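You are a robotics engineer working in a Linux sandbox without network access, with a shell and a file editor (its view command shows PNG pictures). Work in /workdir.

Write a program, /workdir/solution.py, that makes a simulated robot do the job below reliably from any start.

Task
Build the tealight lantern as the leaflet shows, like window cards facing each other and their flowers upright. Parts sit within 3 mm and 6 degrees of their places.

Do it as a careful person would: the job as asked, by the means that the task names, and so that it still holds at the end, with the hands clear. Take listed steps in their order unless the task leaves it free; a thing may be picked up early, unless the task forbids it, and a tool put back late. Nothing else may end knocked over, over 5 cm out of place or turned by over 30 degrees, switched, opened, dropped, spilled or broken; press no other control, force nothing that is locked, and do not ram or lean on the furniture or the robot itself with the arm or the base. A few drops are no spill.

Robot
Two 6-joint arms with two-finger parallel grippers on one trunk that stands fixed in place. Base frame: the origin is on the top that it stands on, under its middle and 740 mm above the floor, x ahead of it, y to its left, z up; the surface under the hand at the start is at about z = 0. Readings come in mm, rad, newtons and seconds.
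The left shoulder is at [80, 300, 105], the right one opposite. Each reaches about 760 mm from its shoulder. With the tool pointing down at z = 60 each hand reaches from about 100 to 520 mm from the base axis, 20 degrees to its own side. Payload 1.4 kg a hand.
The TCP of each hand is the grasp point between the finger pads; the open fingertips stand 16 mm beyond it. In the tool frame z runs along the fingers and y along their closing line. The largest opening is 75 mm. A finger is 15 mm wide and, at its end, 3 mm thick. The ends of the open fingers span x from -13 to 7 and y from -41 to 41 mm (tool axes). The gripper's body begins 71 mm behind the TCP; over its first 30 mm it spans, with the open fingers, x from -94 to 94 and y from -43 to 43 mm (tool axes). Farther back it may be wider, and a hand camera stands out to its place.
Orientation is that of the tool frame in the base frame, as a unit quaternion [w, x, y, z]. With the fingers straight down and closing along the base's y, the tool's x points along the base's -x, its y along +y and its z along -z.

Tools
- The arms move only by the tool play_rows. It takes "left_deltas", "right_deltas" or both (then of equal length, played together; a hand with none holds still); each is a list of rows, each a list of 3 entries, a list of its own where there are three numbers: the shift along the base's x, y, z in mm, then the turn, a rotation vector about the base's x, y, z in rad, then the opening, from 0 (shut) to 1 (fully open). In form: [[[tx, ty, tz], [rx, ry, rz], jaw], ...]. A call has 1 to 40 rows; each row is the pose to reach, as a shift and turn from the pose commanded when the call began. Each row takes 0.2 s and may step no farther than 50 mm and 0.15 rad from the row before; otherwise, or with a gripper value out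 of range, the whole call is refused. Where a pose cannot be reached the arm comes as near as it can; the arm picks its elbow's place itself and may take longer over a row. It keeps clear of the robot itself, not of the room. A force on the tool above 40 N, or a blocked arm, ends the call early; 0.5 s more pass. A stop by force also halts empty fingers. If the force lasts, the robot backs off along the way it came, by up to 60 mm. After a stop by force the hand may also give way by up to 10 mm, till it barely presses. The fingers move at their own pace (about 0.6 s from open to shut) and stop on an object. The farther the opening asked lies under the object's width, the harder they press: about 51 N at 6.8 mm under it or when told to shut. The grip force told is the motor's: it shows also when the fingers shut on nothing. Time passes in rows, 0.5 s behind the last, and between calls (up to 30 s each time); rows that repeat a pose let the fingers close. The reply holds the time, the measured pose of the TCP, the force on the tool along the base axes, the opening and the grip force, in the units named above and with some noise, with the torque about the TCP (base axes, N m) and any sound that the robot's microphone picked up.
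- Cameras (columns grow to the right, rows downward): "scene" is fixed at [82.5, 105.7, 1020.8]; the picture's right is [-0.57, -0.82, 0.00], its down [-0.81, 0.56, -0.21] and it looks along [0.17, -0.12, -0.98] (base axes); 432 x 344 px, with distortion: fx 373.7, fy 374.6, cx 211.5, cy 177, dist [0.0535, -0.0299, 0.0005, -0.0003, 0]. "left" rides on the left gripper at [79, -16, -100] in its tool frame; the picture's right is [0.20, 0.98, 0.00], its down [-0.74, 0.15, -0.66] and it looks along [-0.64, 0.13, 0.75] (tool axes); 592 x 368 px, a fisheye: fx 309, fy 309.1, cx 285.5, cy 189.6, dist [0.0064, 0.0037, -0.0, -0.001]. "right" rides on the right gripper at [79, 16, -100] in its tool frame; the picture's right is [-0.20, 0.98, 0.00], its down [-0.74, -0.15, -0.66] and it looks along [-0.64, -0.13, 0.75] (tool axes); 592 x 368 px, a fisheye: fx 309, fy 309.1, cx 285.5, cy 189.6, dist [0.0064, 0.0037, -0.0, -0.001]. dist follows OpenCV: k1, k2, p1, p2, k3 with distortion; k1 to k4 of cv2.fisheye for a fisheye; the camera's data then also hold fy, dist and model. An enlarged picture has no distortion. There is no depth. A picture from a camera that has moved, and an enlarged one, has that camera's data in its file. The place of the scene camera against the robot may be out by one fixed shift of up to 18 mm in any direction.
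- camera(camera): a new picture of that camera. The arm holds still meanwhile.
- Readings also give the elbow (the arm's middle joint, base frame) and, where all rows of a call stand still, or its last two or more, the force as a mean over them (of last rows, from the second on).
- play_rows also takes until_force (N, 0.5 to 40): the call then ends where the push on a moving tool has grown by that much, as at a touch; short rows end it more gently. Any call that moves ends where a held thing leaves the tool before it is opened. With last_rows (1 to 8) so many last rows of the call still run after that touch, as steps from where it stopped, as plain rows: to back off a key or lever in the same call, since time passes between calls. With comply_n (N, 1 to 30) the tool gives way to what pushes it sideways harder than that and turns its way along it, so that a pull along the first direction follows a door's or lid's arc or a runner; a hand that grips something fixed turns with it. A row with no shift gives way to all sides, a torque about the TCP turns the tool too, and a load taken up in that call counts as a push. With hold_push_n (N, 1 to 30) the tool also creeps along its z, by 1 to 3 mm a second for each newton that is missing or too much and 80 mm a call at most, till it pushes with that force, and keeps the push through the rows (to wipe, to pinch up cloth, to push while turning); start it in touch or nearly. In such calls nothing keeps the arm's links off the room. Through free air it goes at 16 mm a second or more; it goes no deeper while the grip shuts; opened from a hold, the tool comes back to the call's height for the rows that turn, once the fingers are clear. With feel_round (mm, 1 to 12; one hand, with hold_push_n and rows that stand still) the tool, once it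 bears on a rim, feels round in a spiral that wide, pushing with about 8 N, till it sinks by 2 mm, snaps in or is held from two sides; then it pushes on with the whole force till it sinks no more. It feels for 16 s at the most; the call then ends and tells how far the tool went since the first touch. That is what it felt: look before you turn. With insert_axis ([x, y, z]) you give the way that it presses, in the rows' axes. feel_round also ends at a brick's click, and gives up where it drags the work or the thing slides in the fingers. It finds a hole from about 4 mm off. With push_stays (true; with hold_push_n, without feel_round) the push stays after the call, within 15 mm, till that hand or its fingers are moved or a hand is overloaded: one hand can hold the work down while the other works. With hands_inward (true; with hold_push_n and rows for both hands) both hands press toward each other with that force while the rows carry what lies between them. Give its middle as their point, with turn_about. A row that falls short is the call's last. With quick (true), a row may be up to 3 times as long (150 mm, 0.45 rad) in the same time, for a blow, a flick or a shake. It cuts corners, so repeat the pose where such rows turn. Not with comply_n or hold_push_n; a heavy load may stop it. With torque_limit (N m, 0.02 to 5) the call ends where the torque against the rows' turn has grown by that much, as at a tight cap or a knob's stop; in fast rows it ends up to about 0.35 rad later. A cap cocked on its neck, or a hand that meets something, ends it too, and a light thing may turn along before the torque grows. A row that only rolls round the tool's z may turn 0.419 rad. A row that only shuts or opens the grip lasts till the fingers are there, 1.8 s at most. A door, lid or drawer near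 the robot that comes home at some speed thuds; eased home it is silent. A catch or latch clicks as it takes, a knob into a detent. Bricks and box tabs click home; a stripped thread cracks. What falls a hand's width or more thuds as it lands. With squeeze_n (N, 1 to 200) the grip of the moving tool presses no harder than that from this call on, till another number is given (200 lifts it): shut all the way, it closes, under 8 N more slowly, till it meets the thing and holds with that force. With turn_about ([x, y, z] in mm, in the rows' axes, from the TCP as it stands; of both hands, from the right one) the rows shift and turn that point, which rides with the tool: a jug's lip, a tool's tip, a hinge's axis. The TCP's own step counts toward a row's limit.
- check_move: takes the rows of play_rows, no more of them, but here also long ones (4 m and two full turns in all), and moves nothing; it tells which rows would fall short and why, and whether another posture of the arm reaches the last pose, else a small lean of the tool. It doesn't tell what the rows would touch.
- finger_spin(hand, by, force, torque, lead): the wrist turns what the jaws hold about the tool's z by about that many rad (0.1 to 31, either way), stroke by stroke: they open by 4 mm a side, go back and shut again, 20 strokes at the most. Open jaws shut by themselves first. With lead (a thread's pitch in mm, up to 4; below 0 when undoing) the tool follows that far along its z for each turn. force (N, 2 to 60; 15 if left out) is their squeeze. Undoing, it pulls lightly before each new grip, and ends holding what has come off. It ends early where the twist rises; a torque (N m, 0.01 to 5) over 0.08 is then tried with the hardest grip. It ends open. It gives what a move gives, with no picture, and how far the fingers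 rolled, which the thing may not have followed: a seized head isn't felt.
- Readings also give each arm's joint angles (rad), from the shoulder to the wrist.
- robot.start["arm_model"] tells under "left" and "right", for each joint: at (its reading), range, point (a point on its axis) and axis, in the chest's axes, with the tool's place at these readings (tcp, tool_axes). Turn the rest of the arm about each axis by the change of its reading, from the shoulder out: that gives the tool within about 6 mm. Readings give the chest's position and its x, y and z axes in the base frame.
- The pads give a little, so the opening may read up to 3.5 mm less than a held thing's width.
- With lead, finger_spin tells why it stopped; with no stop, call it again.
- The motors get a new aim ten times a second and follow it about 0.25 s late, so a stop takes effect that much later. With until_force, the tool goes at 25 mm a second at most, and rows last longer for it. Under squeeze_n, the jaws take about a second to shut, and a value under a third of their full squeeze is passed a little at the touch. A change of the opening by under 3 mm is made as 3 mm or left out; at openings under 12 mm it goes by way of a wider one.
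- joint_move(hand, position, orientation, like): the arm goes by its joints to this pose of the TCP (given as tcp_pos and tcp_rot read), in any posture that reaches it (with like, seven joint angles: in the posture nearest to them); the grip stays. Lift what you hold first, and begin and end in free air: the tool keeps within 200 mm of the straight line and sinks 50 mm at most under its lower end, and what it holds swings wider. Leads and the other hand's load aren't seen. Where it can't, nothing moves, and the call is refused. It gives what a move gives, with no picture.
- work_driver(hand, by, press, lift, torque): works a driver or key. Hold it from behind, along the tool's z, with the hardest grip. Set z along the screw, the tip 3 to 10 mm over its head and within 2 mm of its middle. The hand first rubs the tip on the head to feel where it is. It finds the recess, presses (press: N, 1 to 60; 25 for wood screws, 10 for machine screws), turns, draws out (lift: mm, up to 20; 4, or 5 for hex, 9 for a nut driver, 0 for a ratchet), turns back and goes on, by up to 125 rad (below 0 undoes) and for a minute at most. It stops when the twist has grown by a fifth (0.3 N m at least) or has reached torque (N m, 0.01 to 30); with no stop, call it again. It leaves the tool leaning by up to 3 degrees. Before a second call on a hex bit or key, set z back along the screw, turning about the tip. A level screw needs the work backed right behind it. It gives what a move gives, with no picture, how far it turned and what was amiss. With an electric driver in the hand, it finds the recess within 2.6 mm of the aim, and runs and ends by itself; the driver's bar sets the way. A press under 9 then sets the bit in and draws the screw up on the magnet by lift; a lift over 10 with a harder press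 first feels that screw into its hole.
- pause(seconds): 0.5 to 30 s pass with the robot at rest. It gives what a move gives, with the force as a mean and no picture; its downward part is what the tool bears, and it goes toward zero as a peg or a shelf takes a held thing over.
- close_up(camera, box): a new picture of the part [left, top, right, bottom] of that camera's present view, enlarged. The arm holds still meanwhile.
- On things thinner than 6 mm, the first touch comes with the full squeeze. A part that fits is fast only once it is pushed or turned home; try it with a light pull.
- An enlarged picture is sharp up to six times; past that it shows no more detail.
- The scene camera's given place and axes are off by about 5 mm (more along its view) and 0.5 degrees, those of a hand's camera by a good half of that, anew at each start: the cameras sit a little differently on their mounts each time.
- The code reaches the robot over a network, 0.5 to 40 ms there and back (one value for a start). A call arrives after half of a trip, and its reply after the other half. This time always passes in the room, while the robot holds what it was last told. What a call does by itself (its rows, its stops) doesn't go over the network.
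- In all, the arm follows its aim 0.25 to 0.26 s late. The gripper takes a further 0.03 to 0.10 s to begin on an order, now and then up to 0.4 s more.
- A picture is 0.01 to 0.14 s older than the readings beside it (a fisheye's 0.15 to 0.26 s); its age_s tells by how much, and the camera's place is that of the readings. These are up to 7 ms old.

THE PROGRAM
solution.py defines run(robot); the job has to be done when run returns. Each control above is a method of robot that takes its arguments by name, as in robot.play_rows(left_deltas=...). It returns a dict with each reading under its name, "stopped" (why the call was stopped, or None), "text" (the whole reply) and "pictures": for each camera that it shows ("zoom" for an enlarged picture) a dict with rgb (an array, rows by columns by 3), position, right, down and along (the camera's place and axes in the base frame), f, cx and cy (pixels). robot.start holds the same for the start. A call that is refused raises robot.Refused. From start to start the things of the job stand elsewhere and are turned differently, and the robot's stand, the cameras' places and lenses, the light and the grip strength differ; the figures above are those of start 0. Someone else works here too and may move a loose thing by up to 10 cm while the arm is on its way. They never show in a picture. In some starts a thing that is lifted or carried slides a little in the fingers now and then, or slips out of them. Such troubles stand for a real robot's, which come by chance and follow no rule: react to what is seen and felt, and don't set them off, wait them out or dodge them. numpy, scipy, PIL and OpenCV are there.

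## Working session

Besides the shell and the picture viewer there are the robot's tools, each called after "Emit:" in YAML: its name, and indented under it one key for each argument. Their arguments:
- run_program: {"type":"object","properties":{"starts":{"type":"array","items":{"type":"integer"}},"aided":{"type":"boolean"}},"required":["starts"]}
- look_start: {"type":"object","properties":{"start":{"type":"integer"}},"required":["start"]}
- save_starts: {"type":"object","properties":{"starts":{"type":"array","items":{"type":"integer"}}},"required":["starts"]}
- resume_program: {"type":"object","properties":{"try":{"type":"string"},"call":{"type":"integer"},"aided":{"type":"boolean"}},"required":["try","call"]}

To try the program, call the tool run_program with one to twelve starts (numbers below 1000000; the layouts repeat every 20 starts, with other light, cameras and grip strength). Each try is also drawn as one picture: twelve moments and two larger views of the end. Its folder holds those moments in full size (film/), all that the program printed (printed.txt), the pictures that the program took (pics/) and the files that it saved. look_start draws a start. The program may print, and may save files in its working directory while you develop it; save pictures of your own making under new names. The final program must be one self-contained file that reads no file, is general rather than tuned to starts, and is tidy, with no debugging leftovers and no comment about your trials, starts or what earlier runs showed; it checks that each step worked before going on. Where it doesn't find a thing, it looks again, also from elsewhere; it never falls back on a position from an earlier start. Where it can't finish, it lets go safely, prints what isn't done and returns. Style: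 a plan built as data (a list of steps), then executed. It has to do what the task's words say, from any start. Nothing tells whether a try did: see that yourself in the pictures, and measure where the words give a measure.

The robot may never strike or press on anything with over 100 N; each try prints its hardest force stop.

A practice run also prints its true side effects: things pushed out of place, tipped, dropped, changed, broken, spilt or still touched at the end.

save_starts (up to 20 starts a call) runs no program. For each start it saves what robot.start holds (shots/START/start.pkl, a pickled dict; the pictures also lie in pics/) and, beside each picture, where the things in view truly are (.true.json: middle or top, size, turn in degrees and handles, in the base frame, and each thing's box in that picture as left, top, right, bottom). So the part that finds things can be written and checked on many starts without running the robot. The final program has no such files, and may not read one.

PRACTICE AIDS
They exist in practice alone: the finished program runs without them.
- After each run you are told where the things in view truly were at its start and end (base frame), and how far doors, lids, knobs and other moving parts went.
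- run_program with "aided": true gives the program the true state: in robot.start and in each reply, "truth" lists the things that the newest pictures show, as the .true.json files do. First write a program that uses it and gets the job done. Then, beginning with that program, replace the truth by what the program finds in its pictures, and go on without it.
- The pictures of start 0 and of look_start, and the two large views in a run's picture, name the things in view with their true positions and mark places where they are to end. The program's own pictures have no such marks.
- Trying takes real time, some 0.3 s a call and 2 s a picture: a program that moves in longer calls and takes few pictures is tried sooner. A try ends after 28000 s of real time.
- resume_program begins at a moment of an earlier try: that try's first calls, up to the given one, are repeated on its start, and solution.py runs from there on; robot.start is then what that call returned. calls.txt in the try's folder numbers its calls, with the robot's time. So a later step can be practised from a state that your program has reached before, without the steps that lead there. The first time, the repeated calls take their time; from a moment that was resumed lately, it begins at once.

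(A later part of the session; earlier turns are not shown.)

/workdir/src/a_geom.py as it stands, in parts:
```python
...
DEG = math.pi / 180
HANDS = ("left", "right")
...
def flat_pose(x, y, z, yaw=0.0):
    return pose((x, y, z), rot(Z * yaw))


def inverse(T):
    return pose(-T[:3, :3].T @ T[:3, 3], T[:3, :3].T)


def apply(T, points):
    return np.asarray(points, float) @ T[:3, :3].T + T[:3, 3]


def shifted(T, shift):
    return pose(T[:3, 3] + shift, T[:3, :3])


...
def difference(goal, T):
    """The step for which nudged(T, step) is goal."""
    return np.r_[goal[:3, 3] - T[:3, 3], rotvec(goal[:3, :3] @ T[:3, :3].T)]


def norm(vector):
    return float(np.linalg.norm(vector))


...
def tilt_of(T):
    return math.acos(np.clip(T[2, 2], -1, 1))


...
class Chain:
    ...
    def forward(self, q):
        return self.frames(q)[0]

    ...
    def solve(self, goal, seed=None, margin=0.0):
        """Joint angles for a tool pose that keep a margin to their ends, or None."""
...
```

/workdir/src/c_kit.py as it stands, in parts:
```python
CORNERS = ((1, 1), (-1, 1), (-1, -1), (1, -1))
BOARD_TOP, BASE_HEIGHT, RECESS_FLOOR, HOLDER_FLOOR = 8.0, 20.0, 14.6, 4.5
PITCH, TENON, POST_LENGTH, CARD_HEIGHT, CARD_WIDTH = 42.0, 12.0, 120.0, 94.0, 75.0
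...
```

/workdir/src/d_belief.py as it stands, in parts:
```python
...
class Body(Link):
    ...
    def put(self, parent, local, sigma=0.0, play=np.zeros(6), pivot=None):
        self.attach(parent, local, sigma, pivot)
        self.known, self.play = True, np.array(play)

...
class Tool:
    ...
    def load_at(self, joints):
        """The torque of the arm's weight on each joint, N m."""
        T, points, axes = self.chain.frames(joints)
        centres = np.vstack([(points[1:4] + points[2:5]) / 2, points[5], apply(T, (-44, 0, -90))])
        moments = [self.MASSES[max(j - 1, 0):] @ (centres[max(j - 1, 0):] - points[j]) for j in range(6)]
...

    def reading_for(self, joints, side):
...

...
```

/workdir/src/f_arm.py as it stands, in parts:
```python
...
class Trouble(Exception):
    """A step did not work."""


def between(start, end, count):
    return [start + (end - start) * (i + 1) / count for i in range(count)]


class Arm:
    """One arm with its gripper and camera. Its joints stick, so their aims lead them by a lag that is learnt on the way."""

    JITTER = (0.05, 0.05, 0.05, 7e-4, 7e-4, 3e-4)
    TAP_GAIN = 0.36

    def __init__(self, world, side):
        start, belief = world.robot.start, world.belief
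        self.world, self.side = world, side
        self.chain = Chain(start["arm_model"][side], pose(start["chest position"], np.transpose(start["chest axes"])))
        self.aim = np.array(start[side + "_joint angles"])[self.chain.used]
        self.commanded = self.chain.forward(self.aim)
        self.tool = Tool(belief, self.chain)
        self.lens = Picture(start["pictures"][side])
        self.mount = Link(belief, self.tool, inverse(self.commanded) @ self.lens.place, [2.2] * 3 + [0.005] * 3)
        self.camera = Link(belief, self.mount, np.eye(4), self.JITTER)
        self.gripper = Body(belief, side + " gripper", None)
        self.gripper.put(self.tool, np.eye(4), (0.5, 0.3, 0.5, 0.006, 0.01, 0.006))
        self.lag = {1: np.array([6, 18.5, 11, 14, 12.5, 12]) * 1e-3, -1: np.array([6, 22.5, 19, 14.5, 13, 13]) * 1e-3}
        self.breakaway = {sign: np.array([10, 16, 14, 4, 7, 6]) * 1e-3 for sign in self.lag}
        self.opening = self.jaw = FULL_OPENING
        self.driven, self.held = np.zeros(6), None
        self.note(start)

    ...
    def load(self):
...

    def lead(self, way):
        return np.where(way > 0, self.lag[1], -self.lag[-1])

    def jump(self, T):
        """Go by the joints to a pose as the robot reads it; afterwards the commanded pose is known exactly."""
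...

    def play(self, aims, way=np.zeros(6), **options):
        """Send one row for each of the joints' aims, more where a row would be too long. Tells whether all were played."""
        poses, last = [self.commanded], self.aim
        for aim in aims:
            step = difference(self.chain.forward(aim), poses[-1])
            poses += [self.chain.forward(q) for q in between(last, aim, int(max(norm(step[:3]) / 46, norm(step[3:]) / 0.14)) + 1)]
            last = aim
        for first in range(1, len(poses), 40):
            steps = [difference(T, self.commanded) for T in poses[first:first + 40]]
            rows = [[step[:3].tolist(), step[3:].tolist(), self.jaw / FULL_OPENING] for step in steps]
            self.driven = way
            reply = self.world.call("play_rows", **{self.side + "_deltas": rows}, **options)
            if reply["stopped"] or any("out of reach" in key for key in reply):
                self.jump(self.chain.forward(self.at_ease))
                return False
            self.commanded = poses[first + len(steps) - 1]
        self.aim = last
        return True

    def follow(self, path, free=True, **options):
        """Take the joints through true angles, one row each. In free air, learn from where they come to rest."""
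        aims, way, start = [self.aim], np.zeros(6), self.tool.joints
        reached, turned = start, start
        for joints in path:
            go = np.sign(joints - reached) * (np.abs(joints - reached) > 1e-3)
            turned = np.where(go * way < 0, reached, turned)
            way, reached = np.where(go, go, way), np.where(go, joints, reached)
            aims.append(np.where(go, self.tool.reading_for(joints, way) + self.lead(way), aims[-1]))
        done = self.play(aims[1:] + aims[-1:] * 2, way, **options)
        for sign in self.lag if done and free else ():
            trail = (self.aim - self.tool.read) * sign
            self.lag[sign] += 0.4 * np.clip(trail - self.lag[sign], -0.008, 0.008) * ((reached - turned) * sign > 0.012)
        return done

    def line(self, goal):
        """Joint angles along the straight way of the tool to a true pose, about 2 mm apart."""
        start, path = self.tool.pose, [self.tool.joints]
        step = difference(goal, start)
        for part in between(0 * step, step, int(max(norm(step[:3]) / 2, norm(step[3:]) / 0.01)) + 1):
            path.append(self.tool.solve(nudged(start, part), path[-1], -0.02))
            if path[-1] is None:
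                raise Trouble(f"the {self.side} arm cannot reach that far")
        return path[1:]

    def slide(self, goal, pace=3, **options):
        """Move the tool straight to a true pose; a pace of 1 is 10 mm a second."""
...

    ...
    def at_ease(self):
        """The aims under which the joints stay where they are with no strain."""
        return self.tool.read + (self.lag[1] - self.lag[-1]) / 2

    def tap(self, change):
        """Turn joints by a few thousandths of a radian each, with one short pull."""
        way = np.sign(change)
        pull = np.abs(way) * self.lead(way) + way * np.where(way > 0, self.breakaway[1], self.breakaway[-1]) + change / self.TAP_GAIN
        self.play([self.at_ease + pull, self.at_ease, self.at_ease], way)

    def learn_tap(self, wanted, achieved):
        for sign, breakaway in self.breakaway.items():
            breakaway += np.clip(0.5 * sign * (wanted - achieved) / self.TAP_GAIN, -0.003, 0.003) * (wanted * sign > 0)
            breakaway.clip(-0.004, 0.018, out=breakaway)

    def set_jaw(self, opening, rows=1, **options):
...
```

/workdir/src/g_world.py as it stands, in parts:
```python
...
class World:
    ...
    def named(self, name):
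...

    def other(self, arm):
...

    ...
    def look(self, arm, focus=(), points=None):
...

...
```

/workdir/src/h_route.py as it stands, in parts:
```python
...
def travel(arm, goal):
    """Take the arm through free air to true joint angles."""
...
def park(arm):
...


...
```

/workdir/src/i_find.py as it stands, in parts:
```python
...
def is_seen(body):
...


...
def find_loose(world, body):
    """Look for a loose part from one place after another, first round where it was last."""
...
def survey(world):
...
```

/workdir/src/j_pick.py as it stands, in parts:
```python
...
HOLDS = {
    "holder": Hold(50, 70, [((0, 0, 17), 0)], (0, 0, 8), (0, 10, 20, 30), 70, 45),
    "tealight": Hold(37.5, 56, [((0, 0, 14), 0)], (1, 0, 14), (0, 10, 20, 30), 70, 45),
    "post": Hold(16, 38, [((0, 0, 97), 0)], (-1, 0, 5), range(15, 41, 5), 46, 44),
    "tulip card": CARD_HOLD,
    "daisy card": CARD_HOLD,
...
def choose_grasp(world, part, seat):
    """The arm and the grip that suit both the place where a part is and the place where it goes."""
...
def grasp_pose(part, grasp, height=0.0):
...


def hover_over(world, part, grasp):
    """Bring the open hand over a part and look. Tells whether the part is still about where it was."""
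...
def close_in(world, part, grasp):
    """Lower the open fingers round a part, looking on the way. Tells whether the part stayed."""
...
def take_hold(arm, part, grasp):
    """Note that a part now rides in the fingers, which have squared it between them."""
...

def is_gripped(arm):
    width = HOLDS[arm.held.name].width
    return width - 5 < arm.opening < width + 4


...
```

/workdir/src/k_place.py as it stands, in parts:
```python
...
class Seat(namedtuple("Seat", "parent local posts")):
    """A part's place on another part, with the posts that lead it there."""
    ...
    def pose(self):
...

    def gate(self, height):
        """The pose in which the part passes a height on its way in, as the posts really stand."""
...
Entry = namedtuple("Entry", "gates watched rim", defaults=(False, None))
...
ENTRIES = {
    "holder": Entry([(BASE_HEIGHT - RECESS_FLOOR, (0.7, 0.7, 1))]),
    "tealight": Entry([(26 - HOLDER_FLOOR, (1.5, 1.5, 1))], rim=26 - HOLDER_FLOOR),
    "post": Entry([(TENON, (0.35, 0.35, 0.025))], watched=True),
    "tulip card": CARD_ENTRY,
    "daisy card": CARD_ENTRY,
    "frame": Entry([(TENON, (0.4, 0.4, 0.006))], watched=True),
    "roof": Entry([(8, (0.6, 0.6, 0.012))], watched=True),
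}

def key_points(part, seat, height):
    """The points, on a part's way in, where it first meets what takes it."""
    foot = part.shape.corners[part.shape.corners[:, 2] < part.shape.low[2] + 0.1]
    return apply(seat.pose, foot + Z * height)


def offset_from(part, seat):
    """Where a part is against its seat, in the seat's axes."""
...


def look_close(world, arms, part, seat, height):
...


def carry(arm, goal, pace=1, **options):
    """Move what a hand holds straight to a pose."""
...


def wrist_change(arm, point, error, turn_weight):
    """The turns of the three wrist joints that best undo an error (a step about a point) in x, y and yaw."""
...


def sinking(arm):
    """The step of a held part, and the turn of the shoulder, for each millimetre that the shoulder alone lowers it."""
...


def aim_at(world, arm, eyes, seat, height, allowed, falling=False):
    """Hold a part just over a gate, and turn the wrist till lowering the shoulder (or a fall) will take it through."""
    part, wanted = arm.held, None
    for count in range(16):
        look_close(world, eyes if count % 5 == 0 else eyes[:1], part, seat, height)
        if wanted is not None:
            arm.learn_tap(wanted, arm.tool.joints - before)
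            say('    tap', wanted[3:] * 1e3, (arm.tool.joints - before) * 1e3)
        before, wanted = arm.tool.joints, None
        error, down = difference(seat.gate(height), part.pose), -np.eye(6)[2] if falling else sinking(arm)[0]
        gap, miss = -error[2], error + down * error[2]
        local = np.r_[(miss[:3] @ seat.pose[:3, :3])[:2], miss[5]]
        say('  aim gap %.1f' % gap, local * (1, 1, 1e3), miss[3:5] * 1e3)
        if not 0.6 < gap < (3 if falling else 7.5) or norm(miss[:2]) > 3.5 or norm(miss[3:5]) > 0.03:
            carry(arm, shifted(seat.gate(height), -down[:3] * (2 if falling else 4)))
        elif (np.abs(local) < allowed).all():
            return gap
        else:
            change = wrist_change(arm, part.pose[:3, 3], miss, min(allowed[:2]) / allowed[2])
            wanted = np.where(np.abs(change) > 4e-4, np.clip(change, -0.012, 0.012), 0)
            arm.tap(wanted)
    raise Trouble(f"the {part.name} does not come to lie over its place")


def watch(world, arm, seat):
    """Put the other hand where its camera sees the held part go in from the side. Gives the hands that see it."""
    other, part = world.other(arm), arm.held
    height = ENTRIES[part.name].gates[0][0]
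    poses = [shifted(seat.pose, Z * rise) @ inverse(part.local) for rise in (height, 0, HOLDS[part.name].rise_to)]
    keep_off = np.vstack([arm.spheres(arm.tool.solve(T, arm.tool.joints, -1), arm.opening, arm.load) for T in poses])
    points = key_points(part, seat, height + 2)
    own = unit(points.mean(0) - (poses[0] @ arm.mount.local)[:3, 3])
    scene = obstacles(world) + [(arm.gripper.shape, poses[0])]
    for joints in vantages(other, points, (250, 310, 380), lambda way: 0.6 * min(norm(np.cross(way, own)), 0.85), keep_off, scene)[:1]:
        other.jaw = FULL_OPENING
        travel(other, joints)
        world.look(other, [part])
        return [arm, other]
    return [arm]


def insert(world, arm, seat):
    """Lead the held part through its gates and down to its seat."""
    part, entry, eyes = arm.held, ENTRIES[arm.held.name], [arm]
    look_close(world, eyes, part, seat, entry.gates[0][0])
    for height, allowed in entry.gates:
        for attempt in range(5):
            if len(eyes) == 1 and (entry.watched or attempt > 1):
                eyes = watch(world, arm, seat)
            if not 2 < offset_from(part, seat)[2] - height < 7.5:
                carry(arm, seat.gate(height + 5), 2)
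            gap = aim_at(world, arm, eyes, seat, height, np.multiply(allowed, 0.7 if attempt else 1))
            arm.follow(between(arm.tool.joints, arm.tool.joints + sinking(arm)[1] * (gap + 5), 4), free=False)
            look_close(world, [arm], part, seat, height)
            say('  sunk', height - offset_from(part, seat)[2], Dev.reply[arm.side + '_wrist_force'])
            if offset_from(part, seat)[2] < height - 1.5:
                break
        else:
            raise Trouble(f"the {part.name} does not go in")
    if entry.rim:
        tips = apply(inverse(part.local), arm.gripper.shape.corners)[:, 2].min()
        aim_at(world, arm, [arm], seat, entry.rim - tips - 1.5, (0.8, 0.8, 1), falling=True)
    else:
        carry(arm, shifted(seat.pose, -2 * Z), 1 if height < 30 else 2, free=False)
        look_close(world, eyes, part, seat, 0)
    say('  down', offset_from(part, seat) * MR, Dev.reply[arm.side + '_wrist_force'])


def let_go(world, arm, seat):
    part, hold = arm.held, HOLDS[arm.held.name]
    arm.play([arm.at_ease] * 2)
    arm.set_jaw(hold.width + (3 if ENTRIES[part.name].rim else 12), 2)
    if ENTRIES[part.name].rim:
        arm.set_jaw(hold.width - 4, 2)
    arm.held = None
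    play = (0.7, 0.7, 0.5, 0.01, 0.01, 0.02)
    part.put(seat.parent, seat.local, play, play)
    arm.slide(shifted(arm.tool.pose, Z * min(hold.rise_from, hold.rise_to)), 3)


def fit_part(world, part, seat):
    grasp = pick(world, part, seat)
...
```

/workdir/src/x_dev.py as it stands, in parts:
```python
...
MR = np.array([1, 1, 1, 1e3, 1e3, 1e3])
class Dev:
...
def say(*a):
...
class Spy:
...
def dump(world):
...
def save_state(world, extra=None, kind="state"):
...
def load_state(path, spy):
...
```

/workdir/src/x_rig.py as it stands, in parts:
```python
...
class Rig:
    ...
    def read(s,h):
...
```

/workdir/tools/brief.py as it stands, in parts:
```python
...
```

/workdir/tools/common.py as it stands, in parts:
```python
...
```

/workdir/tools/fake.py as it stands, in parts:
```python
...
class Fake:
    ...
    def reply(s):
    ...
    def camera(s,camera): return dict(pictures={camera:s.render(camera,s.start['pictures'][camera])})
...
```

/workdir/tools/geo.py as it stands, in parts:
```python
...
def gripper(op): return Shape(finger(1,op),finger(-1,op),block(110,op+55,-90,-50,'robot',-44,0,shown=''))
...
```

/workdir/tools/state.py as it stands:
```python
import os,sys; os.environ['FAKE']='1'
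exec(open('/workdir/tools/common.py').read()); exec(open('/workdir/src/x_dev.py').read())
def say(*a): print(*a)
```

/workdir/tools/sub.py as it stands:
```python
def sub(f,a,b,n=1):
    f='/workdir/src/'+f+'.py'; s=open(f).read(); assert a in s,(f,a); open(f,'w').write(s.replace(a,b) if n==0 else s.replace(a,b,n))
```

```bash
cd /workdir && export OMP_NUM_THREADS=1 OPENBLAS_NUM_THREADS=1; cat > /tmp/lag.py <<'E'
exec(open('/workdir/tools/state.py').read())
import re
D={};TP={}
for d in sorted(glob.glob('/workdir/runs/012_start*')):
    L=open(d+'/dev.txt').read().split('\n')
    closes={int(l.split()[0]) for l in L if '  close' in l or ' held' in l}
    taps={int(l.split()[0]):[np.array(x.split(),float) for x in re.findall(r'\[(.*?)\]',l)] for l in L if '  tap' in l}
    prev={}
    for f in sorted(glob.glob(d+'/look*.pkl')):
        w,(arm,*_)=load_state(f,None); n=Dev.n
        for a in w.arms:
            k=(d[-1],a.side); p=prev.get(k); prev[k]=a
            if p is None: continue
            mv=a.tool.read-p.tool.read
            if a is arm and n in closes:
                for j in range(6):
                    if abs(mv[j])>0.012 and mv[j]*a.tool.side[j]>0: D.setdefault((k,j),[]).append((a.tool.side[j],a.tool.load[j],(a.aim-a.tool.read)[j]*1e3,abs(mv[j])))
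            if n in taps and a.held is not None:
                wanted,got=taps[n]
                for j in range(3,6):
                    s=int(np.sign(wanted[j-3]))
                    if s: TP.setdefault((k,j),[]).append((s,s*(a.lag[1]-a.lag[-1])[j]*500+1e3*(a.lag[s][j]+a.breakaway[s][j])+abs(wanted[j-3])/.36,s*got[j],a.lag[s][j]*1e3,a.tool.load[j]))
for j in range(6):
    for k in sorted({k for k,_ in D}):
        A=np.array(D.get((k,j),[]))
        if len(A)<9: continue
        s,l,t,m=A.T; out=''
        for M in (np.c_[s,s*0+1],np.c_[s,l],np.c_[s,l,s*abs(l)]):
            c=np.linalg.lstsq(M,t,rcond=1e-3)[0]; out+=' %s %.1f |'%(c.round(1),(t-M@c).std())
        print(j+1,k[0],k[1][0],len(A),'load %.1f..%.1f'%(l.min(),l.max()),out)
print('taps')
for (k,j),A in sorted(TP.items(),key=lambda e:e[0][1]):
    A=np.array(A)
    if len(A)<6: continue
    s,p,g,lag,l=A.T; u=g>.6; M=np.c_[p,p*0+1,s][u]; c=np.linalg.lstsq(M,g[u],rcond=None)[0]
    print(j+1,k,len(A),u.sum(),'gain %.2f thr %.1f bias %.1f sd %.1f lag %.1f'%(c[0],-c[1]/c[0],-c[2]/c[0],(g[u]-M@c).std(),lag.mean()),'stuck',(p*s)[~u].round())
E
python /tmp/lag.py
```

```text
2 1 l 17 load 2.7..11.5  [20.4 -2.5] 6.9 | [20.3 -0.4] 6.6 | [ 5.8 -0.3  1.8] 3.5 |
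2 2 l 9 load 6.0..11.1  [20.7 -3.4] 4.8 | [20.8 -0.4] 4.6 | [-0.6 -0.5  2.5] 2.3 |
2 3 l 10 load 0.7..9.5  [11.6  0.1] 4.0 | [11.1  0.3] 3.8 | [ 7.4 -0.6  1.7] 2.5 |
2 3 r 10 load 0.9..8.6  [16.5 -2.7] 6.9 | [16.3 -0.4] 7.0 | [ 4.7 -0.4  2.4] 2.1 |
3 1 l 25 load 4.7..5.6  [15.2 -3.5] 4.8 | [15.2 -0.7] 4.7 | [17.  -0.7 -0.3] 4.7 |
3 1 r 13 load 5.2..5.6  [20.2 -7. ] 6.5 | [20.2 -1.3] 6.5 | [ 94.4  -1.3 -13.8] 6.3 |
3 2 l 17 load 5.0..5.3  [17.1 -4.4] 5.1 | [17.  -0.8] 5.2 | [-19.6  -0.8   7.1] 5.1 |
3 2 r 22 load 4.8..5.8  [19.  -3.7] 4.0 | [19.1 -0.7] 3.9 | [ 8.7 -0.7  2. ] 3.9 |
3 3 l 22 load 4.7..5.8  [18.  -1.5] 3.8 | [18.  -0.3] 3.8 | [16.1 -0.3  0.4] 3.8 |
3 3 r 15 load 4.9..5.6  [16.4 -3.2] 3.1 | [16.5 -0.6] 3.1 | [-38.6  -0.6  10.4] 2.4 |
4 1 l 25 load -0.1..0.8  [11.5 -0.2] 4.2 | [11.8  1.3] 4.1 | [9.7 2.3 5.7] 3.7 |
4 1 r 13 load 0.4..0.8  [15.   0.8] 5.1 | [14.9  1.4] 5.1 | [15.5  1.3 -0.9] 5.1 |
4 2 l 17 load 0.2..0.5  [12.3  0.7] 4.8 | [12.2  0.5] 4.8 | [ 4.3  0.2 22.1] 4.3 |
4 2 r 24 load -0.1..1.0  [13.1 -1. ] 3.7 | [13.3 -0.9] 3.8 | [10.8 -0.2  6.1] 3.4 |
4 3 l 21 load 0.1..1.0  [11.1 -2.3] 4.2 | [11.4 -3.2] 4.4 | [ 8.8 -2.3  7. ] 3.8 |
4 3 r 15 load 0.2..0.8  [ 9.2 -2.4] 3.6 | [ 9.3 -3.9] 3.7 | [ 3.7 -3.2 11.3] 3.1 |
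taps
4 ('1', 'left') 19 11 gain 0.40 thr 16.0 bias 3.4 sd 1.3 lag 12.2 stuck [-12. -14. -13. -15. -19. -17. -21. -24.]
4 ('2', 'right') 25 17 gain 0.22 thr 1.0 bias -5.5 sd 2.4 lag 13.4 stuck [ 17.  20.  22.  24.  22. -21. -25.  10.]
4 ('2', 'left') 28 18 gain 0.62 thr 22.6 bias 0.0 sd 2.4 lag 13.0 stuck [ 26. -22. -23.  21.  27. -21. -25. -25. -25. -29.]
4 ('3', 'left') 22 14 gain 0.38 thr 11.6 bias 0.5 sd 2.0 lag 10.3 stuck [-16. -17. -18. -22.  11.  13.  14.  16.]
4 ('3', 'right') 17 12 gain 0.28 thr 5.8 bias -1.6 sd 1.8 lag 12.5 stuck [ 8. 12. 14. 12. 15.]
5 ('1', 'left') 19 14 gain 0.22 thr 9.9 bias 1.5 sd 2.2 lag 12.8 stuck [-22. -27.  26. -30. -25.]
5 ('2', 'right') 22 15 gain 0.11 thr -3.5 bias 1.1 sd 2.1 lag 13.1 stuck [-22. -22. -22. -23. -26. -27.  24.]
5 ('2', 'left') 29 21 gain 0.44 thr 21.4 bias 0.1 sd 2.0 lag 14.7 stuck [-32.  27.  25.  27.  30.  31.  31.  25.]
5 ('3', 'left') 19 16 gain 0.19 thr 11.6 bias 0.8 sd 1.8 lag 12.8 stuck [-29.  24.  25.]
5 ('3', 'right') 19 14 gain 0.53 thr 18.6 bias 0.7 sd 1.5 lag 12.9 stuck [-22. -27.  25.  20.  23.]
6 ('1', 'left') 16 12 gain 0.37 thr 14.0 bias -0.8 sd 1.6 lag 11.0 stuck [ 23. -19. -20.  16.]
6 ('2', 'right') 21 15 gain 0.36 thr 12.2 bias 0.9 sd 1.2 lag 7.8 stuck [-18.  19. -17.  14.  15. -23.]
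6 ('2', 'left') 25 16 gain 0.17 thr 5.7 bias -5.0 sd 2.0 lag 13.3 stuck [ 18.  18.  23.  24.  19.  21.  22. -26.  22.]
6 ('3', 'left') 19 15 gain 0.20 thr 5.8 bias -2.6 sd 1.6 lag 9.4 stuck [ 18.  19.  14. -17.]
6 ('3', 'right') 18 12 gain 0.57 thr 17.1 bias 0.9 sd 2.6 lag 10.2 stuck [ 19.  24. -17. -16. -18. -17.]
```

```bash
cd /workdir && export OMP_NUM_THREADS=1 OPENBLAS_NUM_THREADS=1; python - <<'E'
exec(open('/workdir/tools/sub.py').read())
sub('f_arm','''    TAP_GAIN = 0.36
''','''    TAP_GAIN = 0.38
    FRICTION = np.array([0, 2.1, 2.1, 7, 0, 0]) * 1e-3
    DROOP = np.array([0, 0.45, 0.7, 0, 0, 0]) * 1e-3
''')
sub('f_arm','''Its joints stick, so their aims lead them by a lag that is learnt on the way."""''','''Its joints stick, so their aims lead them by a lag that is learnt on the way.

    FRICTION and DROOP add to that lag for each N m on a joint."""''')
sub('f_arm','''{1: np.array([6, 18.5, 11, 14, 12.5, 12]) * 1e-3, -1: np.array([6, 22.5, 19, 14.5, 13, 13]) * 1e-3}''','''{sign: np.array([6, 4.5, 6, 9, 12.5, 11]) * 1e-3 for sign in (1, -1)}''')
sub('f_arm','''[10, 16, 14, 4, 7, 6]''','''[0, 0, 0, 3, 6, 5]''')
sub('f_arm','''    def lead(self, way):
        return np.where(way > 0, self.lag[1], -self.lag[-1])
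''','''    def lead(self, way, load):
        return np.where(way > 0, self.lag[1], -self.lag[-1]) + way * self.FRICTION * np.abs(load) - self.DROOP * load
''')
sub('f_arm','self.lead(way), aims[-1]','self.lead(way, self.tool.load_at(joints)), aims[-1]')
s=open('/workdir/src/f_arm.py').read()
a=s.index('        aims, way, start ='); b=s.index('    def line(')
s=s[:a]+'''        aims, way, reached = [self.aim], np.zeros(6), self.tool.joints
        for joints in path:
            go = np.sign(joints - reached) * (np.abs(joints - reached) > 1e-3)
            way, reached = np.where(go, go, way), np.where(go, joints, reached)
            aims.append(np.where(go, self.tool.reading_for(joints, way) + self.lead(way, self.tool.load_at(joints)), aims[-1]))
        done = self.play(aims[1:] + aims[-1:] * 2, way, **options)
        short = np.clip(way * (self.aim - self.lead(way, self.tool.load) - self.tool.read), -0.008, 0.008)
        for sign in self.lag if done and free else ():
            self.lag[sign] = np.clip(self.lag[sign] + 0.4 * short * (way == sign), -0.004, 0.022)
        return done

'''+s[b:]
open('/workdir/src/f_arm.py','w').write(s)
sub('f_arm','(self.lag[1] - self.lag[-1]) / 2','(self.lag[1] - self.lag[-1]) / 2 - self.DROOP * self.tool.load')
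sub('f_arm','''        pull = np.abs(way) * self.lead(way) + way * np.where(way > 0, self.breakaway[1], self.breakaway[-1]) + change / self.TAP_GAIN
        self.play([self.at_ease + pull, self.at_ease, self.at_ease], way)''','''        pull = self.lead(way, self.tool.load) + np.where(way > 0, self.breakaway[1], -self.breakaway[-1]) + change / self.TAP_GAIN
        self.play([np.where(way, self.tool.read + pull, self.at_ease), self.at_ease, self.at_ease], way)
        say('    pull', pull[3:] * way[3:] ** 2 * 1e3, self.lead(way, self.tool.load)[3:] * 1e3, self.side)''')
sub('f_arm','breakaway.clip(-0.004,','breakaway.clip(-0.012,')
sub('f_arm','''    """A step did not work."""
''','''    """A step did not work."""


class Slipped(Trouble):
    """A part is no longer in the fingers."""
''')
sub('f_arm','''                self.jump(self.chain.forward(self.at_ease))
                return False
            self.commanded = poses[first + len(steps) - 1]
        self.aim = last
        return True
''','''                self.jump(self.chain.forward(self.at_ease))
                self.check_grip()
                return False
            self.commanded = poses[first + len(steps) - 1]
        self.aim = last
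        self.check_grip()
        return True

    def check_grip(self):
        if self.held and self.opening < max(HOLDS[self.held.name].width - 6, 0.5):
            raise Slipped(f"the {self.held.name} is not in the fingers")
''')

s=open('/workdir/src/j_pick.py').read()
s=s[:s.index('def is_gripped')]+'''def grip(world, part, seat):
    """Shut a hand on a part. Gives the grasp that was used."""
    hold = HOLDS[part.name]
    for _ in range(5):
        grasp = choose_grasp(world, part, seat)
        arm = grasp.arm
        say('grasp', part.name, arm.side, 'merit %.1f lean %.0f' % (grasp.merit, 180 - tilt_of(grasp.grip) / DEG))
        park(world.other(arm))
        if hover_over(world, part, grasp):
            if close_in(world, part, grasp):
                break
            arm.slide(grasp_pose(part, grasp, hold.rise_from))
        if not is_seen(part) and part in world.loose:
            find_loose(world, part)
    else:
        raise Trouble(f"the {part.name} does not stay in its place")
    arm.aim = arm.at_ease
    arm.set_jaw(0, 4)
    take_hold(arm, part, grasp)
    say('  opening', arm.opening, Dev.reply[arm.side + '_grasp_force'])
    arm.check_grip()
    return grasp

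'''
open('/workdir/src/j_pick.py','w').write(s)

s=open('/workdir/src/k_place.py').read()
a=s.index('def aim_at'); b=s.index('def watch')
s=s[:a]+'''def aim_at(world, arm, eyes, seat, height, allowed):
    """Hold a part just over a gate, and turn the wrist till lowering the shoulder will take it through. Gives the gap."""
    part, wanted = arm.held, None
    for count in range(24):
        look_close(world, eyes if count % 5 == 0 else eyes[:1], part, seat, height)
        if wanted is not None:
            arm.learn_tap(wanted, arm.tool.joints - before)
            say('    tap', wanted[3:] * 1e3, (arm.tool.joints - before) * 1e3)
        before, wanted = arm.tool.joints, None
        error, down = difference(seat.gate(height), part.pose), sinking(arm)[0]
        gap, miss = -error[2], error + down * error[2]
        local = np.r_[(miss[:3] @ seat.pose[:3, :3])[:2], miss[5]]
        say('  aim gap %.1f' % gap, local * (1, 1, 1e3), miss[3:5] * 1e3)
        if not 0.6 < gap < 7.5 or norm(miss[:2]) > 3.5 or norm(miss[3:5]) > 0.035:
            carry(arm, shifted(seat.gate(height), -4 * down[:3]))
        elif (np.abs(local) < allowed * max(1, count / 12)).all():
            return gap
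        else:
            change = wrist_change(arm, part.pose[:3, 3], miss, min(allowed[:2]) / allowed[2])
            wanted = np.where(np.abs(change) > 4e-4, np.clip(change, -0.012, 0.012), 0)
            arm.tap(wanted)
    raise Trouble(f"the {part.name} does not come to lie over its place")


'''+s[b:]
a=s.index('def insert(')
s=s[:a]+'''def insert(world, arm, seat):
    """Lead the held part through its gates and down to its seat."""
    part, entry, eyes = arm.held, ENTRIES[arm.held.name], [arm]
    for height, allowed in entry.gates:
        for attempt in range(5):
            if len(eyes) == 1 and (entry.watched or attempt > 1):
                eyes = watch(world, arm, seat)
            if attempt or not 2 < offset_from(part, seat)[2] - height < 7.5:
                carry(arm, seat.gate(height + 5), 2)
            gap = aim_at(world, arm, eyes, seat, height, np.multiply(allowed, 0.7 if attempt else 1))
            sink(arm, gap + 5)
            look_close(world, [arm], part, seat, height)
            say('  sunk', height - offset_from(part, seat)[2], Dev.reply[arm.side + '_wrist_force'])
            if offset_from(part, seat)[2] < height - 1.5:
                break
        else:
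            raise Trouble(f"the {part.name} does not go in")
    lowest = entry.rim + 1 - apply(inverse(part.local), arm.gripper.shape.corners)[:, 2].min() if entry.rim else 0
    for press in (0, 0) if entry.rim else (2, 5, 9):
        if offset_from(part, seat)[2] < lowest + 1.2:
            break
        carry(arm, shifted(seat.pose, (lowest - press) * Z), 1 if height < 30 else 2, free=False)
        look_close(world, [arm], part, seat, 0)
    say('  down', offset_from(part, seat) * MR, Dev.reply[arm.side + '_wrist_force'])
    return eyes


def let_go(arm):
    """Open the fingers and lift them off. Over a rim they open just enough, and shut again so as not to catch in it."""
    part, hold = arm.held, HOLDS[arm.held.name]
    arm.held = None
    arm.play([arm.at_ease] * 2)
    for more in (3, -4) if ENTRIES[part.name].rim else (12,):
        arm.set_jaw(hold.width + more, 2)
    arm.slide(shifted(arm.tool.pose, Z * min(hold.rise_from, hold.rise_to)), 3)


def fit_part(world, part, seat):
    """Take a part, put it in its seat, and see how it sits."""
    grasp, hold = grip(world, part, seat), HOLDS[part.name]
    arm, seat = grasp.arm, seat._replace(local=seat.local @ grasp.turn_to)
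    arm.slide(shifted(arm.tool.pose, Z * hold.rise_from), 2)
    world.look(arm, [part])
    say('  held', part.error.value * MR, arm.opening, part.share)
    travel(arm, arm.tool.solve(shifted(seat.pose, Z * hold.rise_to) @ inverse(part.local), margin=-0.02))
    look_close(world, [arm], part, seat, ENTRIES[part.name].gates[0][0])
    say('  held', part.error.value * MR, arm.opening, part.share)
    eyes = insert(world, arm, seat)
    say('  held', part.error.value * MR, arm.opening, part.share)
    let_go(arm)
    part.put(seat.parent, seat.local, SEATED, SEATED)
    look_close(world, eyes, part, seat, 0)
    say('done', part.name, offset_from(part, seat) * MR, part.share)

'''
open('/workdir/src/k_place.py','w').write(s)
sub('k_place','''def aim_at(''','''def sink(arm, depth):
    arm.follow(between(arm.tool.joints, arm.tool.joints + sinking(arm)[1] * depth, 4), free=False)


def aim_at(''')
sub('k_place','''

def key_points''','''SEATED = (0.7, 0.7, 0.5, 0.01, 0.01, 0.02)


def key_points''')
sub('k_place','(1.5, 1.5, 1))], rim','(0.9, 0.9, 1))], rim')
sub('k_place','"frame": Entry([(TENON, (0.4, 0.4, 0.006))]','"frame": Entry([(TENON - 1, (0.45, 0.45, 0.006))]')
sub('k_place','(8, (0.6, 0.6, 0.012))','(7, (0.6, 0.6, 0.012))')
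sub('c_kit','14.6, 4.5','14.6, 5.0')
E
cat > src/m_plan.py <<'E'

# ---------------------------------------------------------------- the plan

Step = namedtuple("Step", "part on place")
PLAN = [
    Step("holder", "base", flat_pose(0, 0, RECESS_FLOOR)),
    Step("tealight", "base", flat_pose(0, 0, RECESS_FLOOR + HOLDER_FLOOR)),
    *[Step("post", "base", flat_pose(a * PITCH, b * PITCH, BASE_HEIGHT - TENON)) for a in (1, -1) for b in (1, -1)],
    *[Step("tulip card", "base", flat_pose(a * PITCH, 0, BASE_HEIGHT)) for a in (1, -1)],
    *[Step("daisy card", "base", flat_pose(0, b * PITCH, BASE_HEIGHT, math.pi / 2)) for b in (1, -1)],
    Step("frame", "base", flat_pose(0, 0, BASE_HEIGHT + POST_LENGTH - 2 * TENON)),
    Step("roof", "frame", flat_pose(0, 0, 5.5)),
]


def carry_out(world, step):
    parent = world.named(step.on)[0]
    place = (parent.pose @ step.place)[:2, 3]
    posts = [post for post in world.named("post") if post.parent is parent and norm(post.pose[:2, 3] - place) < 1.5 * PITCH]
    seat = Seat(parent, step.place, posts)
    part = min((part for part in world.named(step.part) if part.parent is world.board), key=lambda part: norm(part.pose[:2, 3] - place))
    fit_part(world, part, seat)

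E
cat > src/x_exp6.py <<'E'
RESUME=None
def run(robot):
    if RESUME: world,first=load_state(RESUME,Spy(robot))
    else: world,first=World(Spy(robot)),0
    try:
        if not first: survey(world)
        for i,step in enumerate(PLAN):
            if i>=first:
                carry_out(world,step); save_state(world,i+1)
                if i==1: say('#',[t['centre'] for t in Dev.last.get('truth',[]) if t['name'][-4:] in('base','lder','ight')])
    except Exception:
        say(traceback.format_exc()); save_state(world,i,'fail')
        for h in HANDS+('scene',): robot.camera(camera=h)
    dump(world); say('pics',Dev.pics)
E
tools/build.sh src/x_dev.py src/x_exp6.py;  timeout 100 python tools/fake.py 9 > /tmp/fake.txt 2>&1; python tools/brief.py /tmp/fake; python - <<'E'
exec(open('/workdir/tools/state.py').read())
w,e=load_state('/workdir/runs/012_start3/look063.pkl',None); print(str(e[4])[:500])
E
```

```text
1593 solution.py
== /tmp/fake
 6 holdR/0 c2 o50 h(-0.2 0.2 3) h(-0.1 0.1 1) a3:4.5 dn(-0.8 -1.1 0.9) h(-0.1 0.0 0) => -0.6 -1.1 0.6
 30 tealR/0 c2 o37 h(0.1 -0.2 8) h(0.1 -0.2 1) a1:4.7 dn(0.2 0.1 10.3) h(0.1 -0.3 -1) => 0.0 0.0 0.0
 # [] 53 postL/15 c2 o16 h(0.4 -0.5 -5) h(0.3 -0.4 -3) a3:6.0 dn(0.5 -0.3 -0.5) h(0.0 -0.1 -3) => 0.7 -0.3 -0.6
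[{'name': 'lantern base', 'centre': [270.0, 75.0, 18.0], 'size': [116.0, 116.0, 20.0], 'yaw': -90.0, 'tilt': 0, 'foot_top_z': [8.0, 28.0]}, {'name': 'frosted holder', 'centre': [271.0, 76.0, 36.0], 'size': [50.0, 50.0, 26.0], 'yaw': 98.0, 'tilt': 0, 'foot_top_z': [23.0, 49.0]}, {'name': 'cherry tealight', 'centre': [273.0, 75.0, 36.0], 'size': [38.0, 38.0, 17.0], 'yaw': 20.0, 'tilt': 0, 'foot_top_z': [27.0, 44.0]}, {'name': 'grooved post', 'centre': [231.0, 215.0, 70.0], 'size': [16.0, 16.0, 120
```

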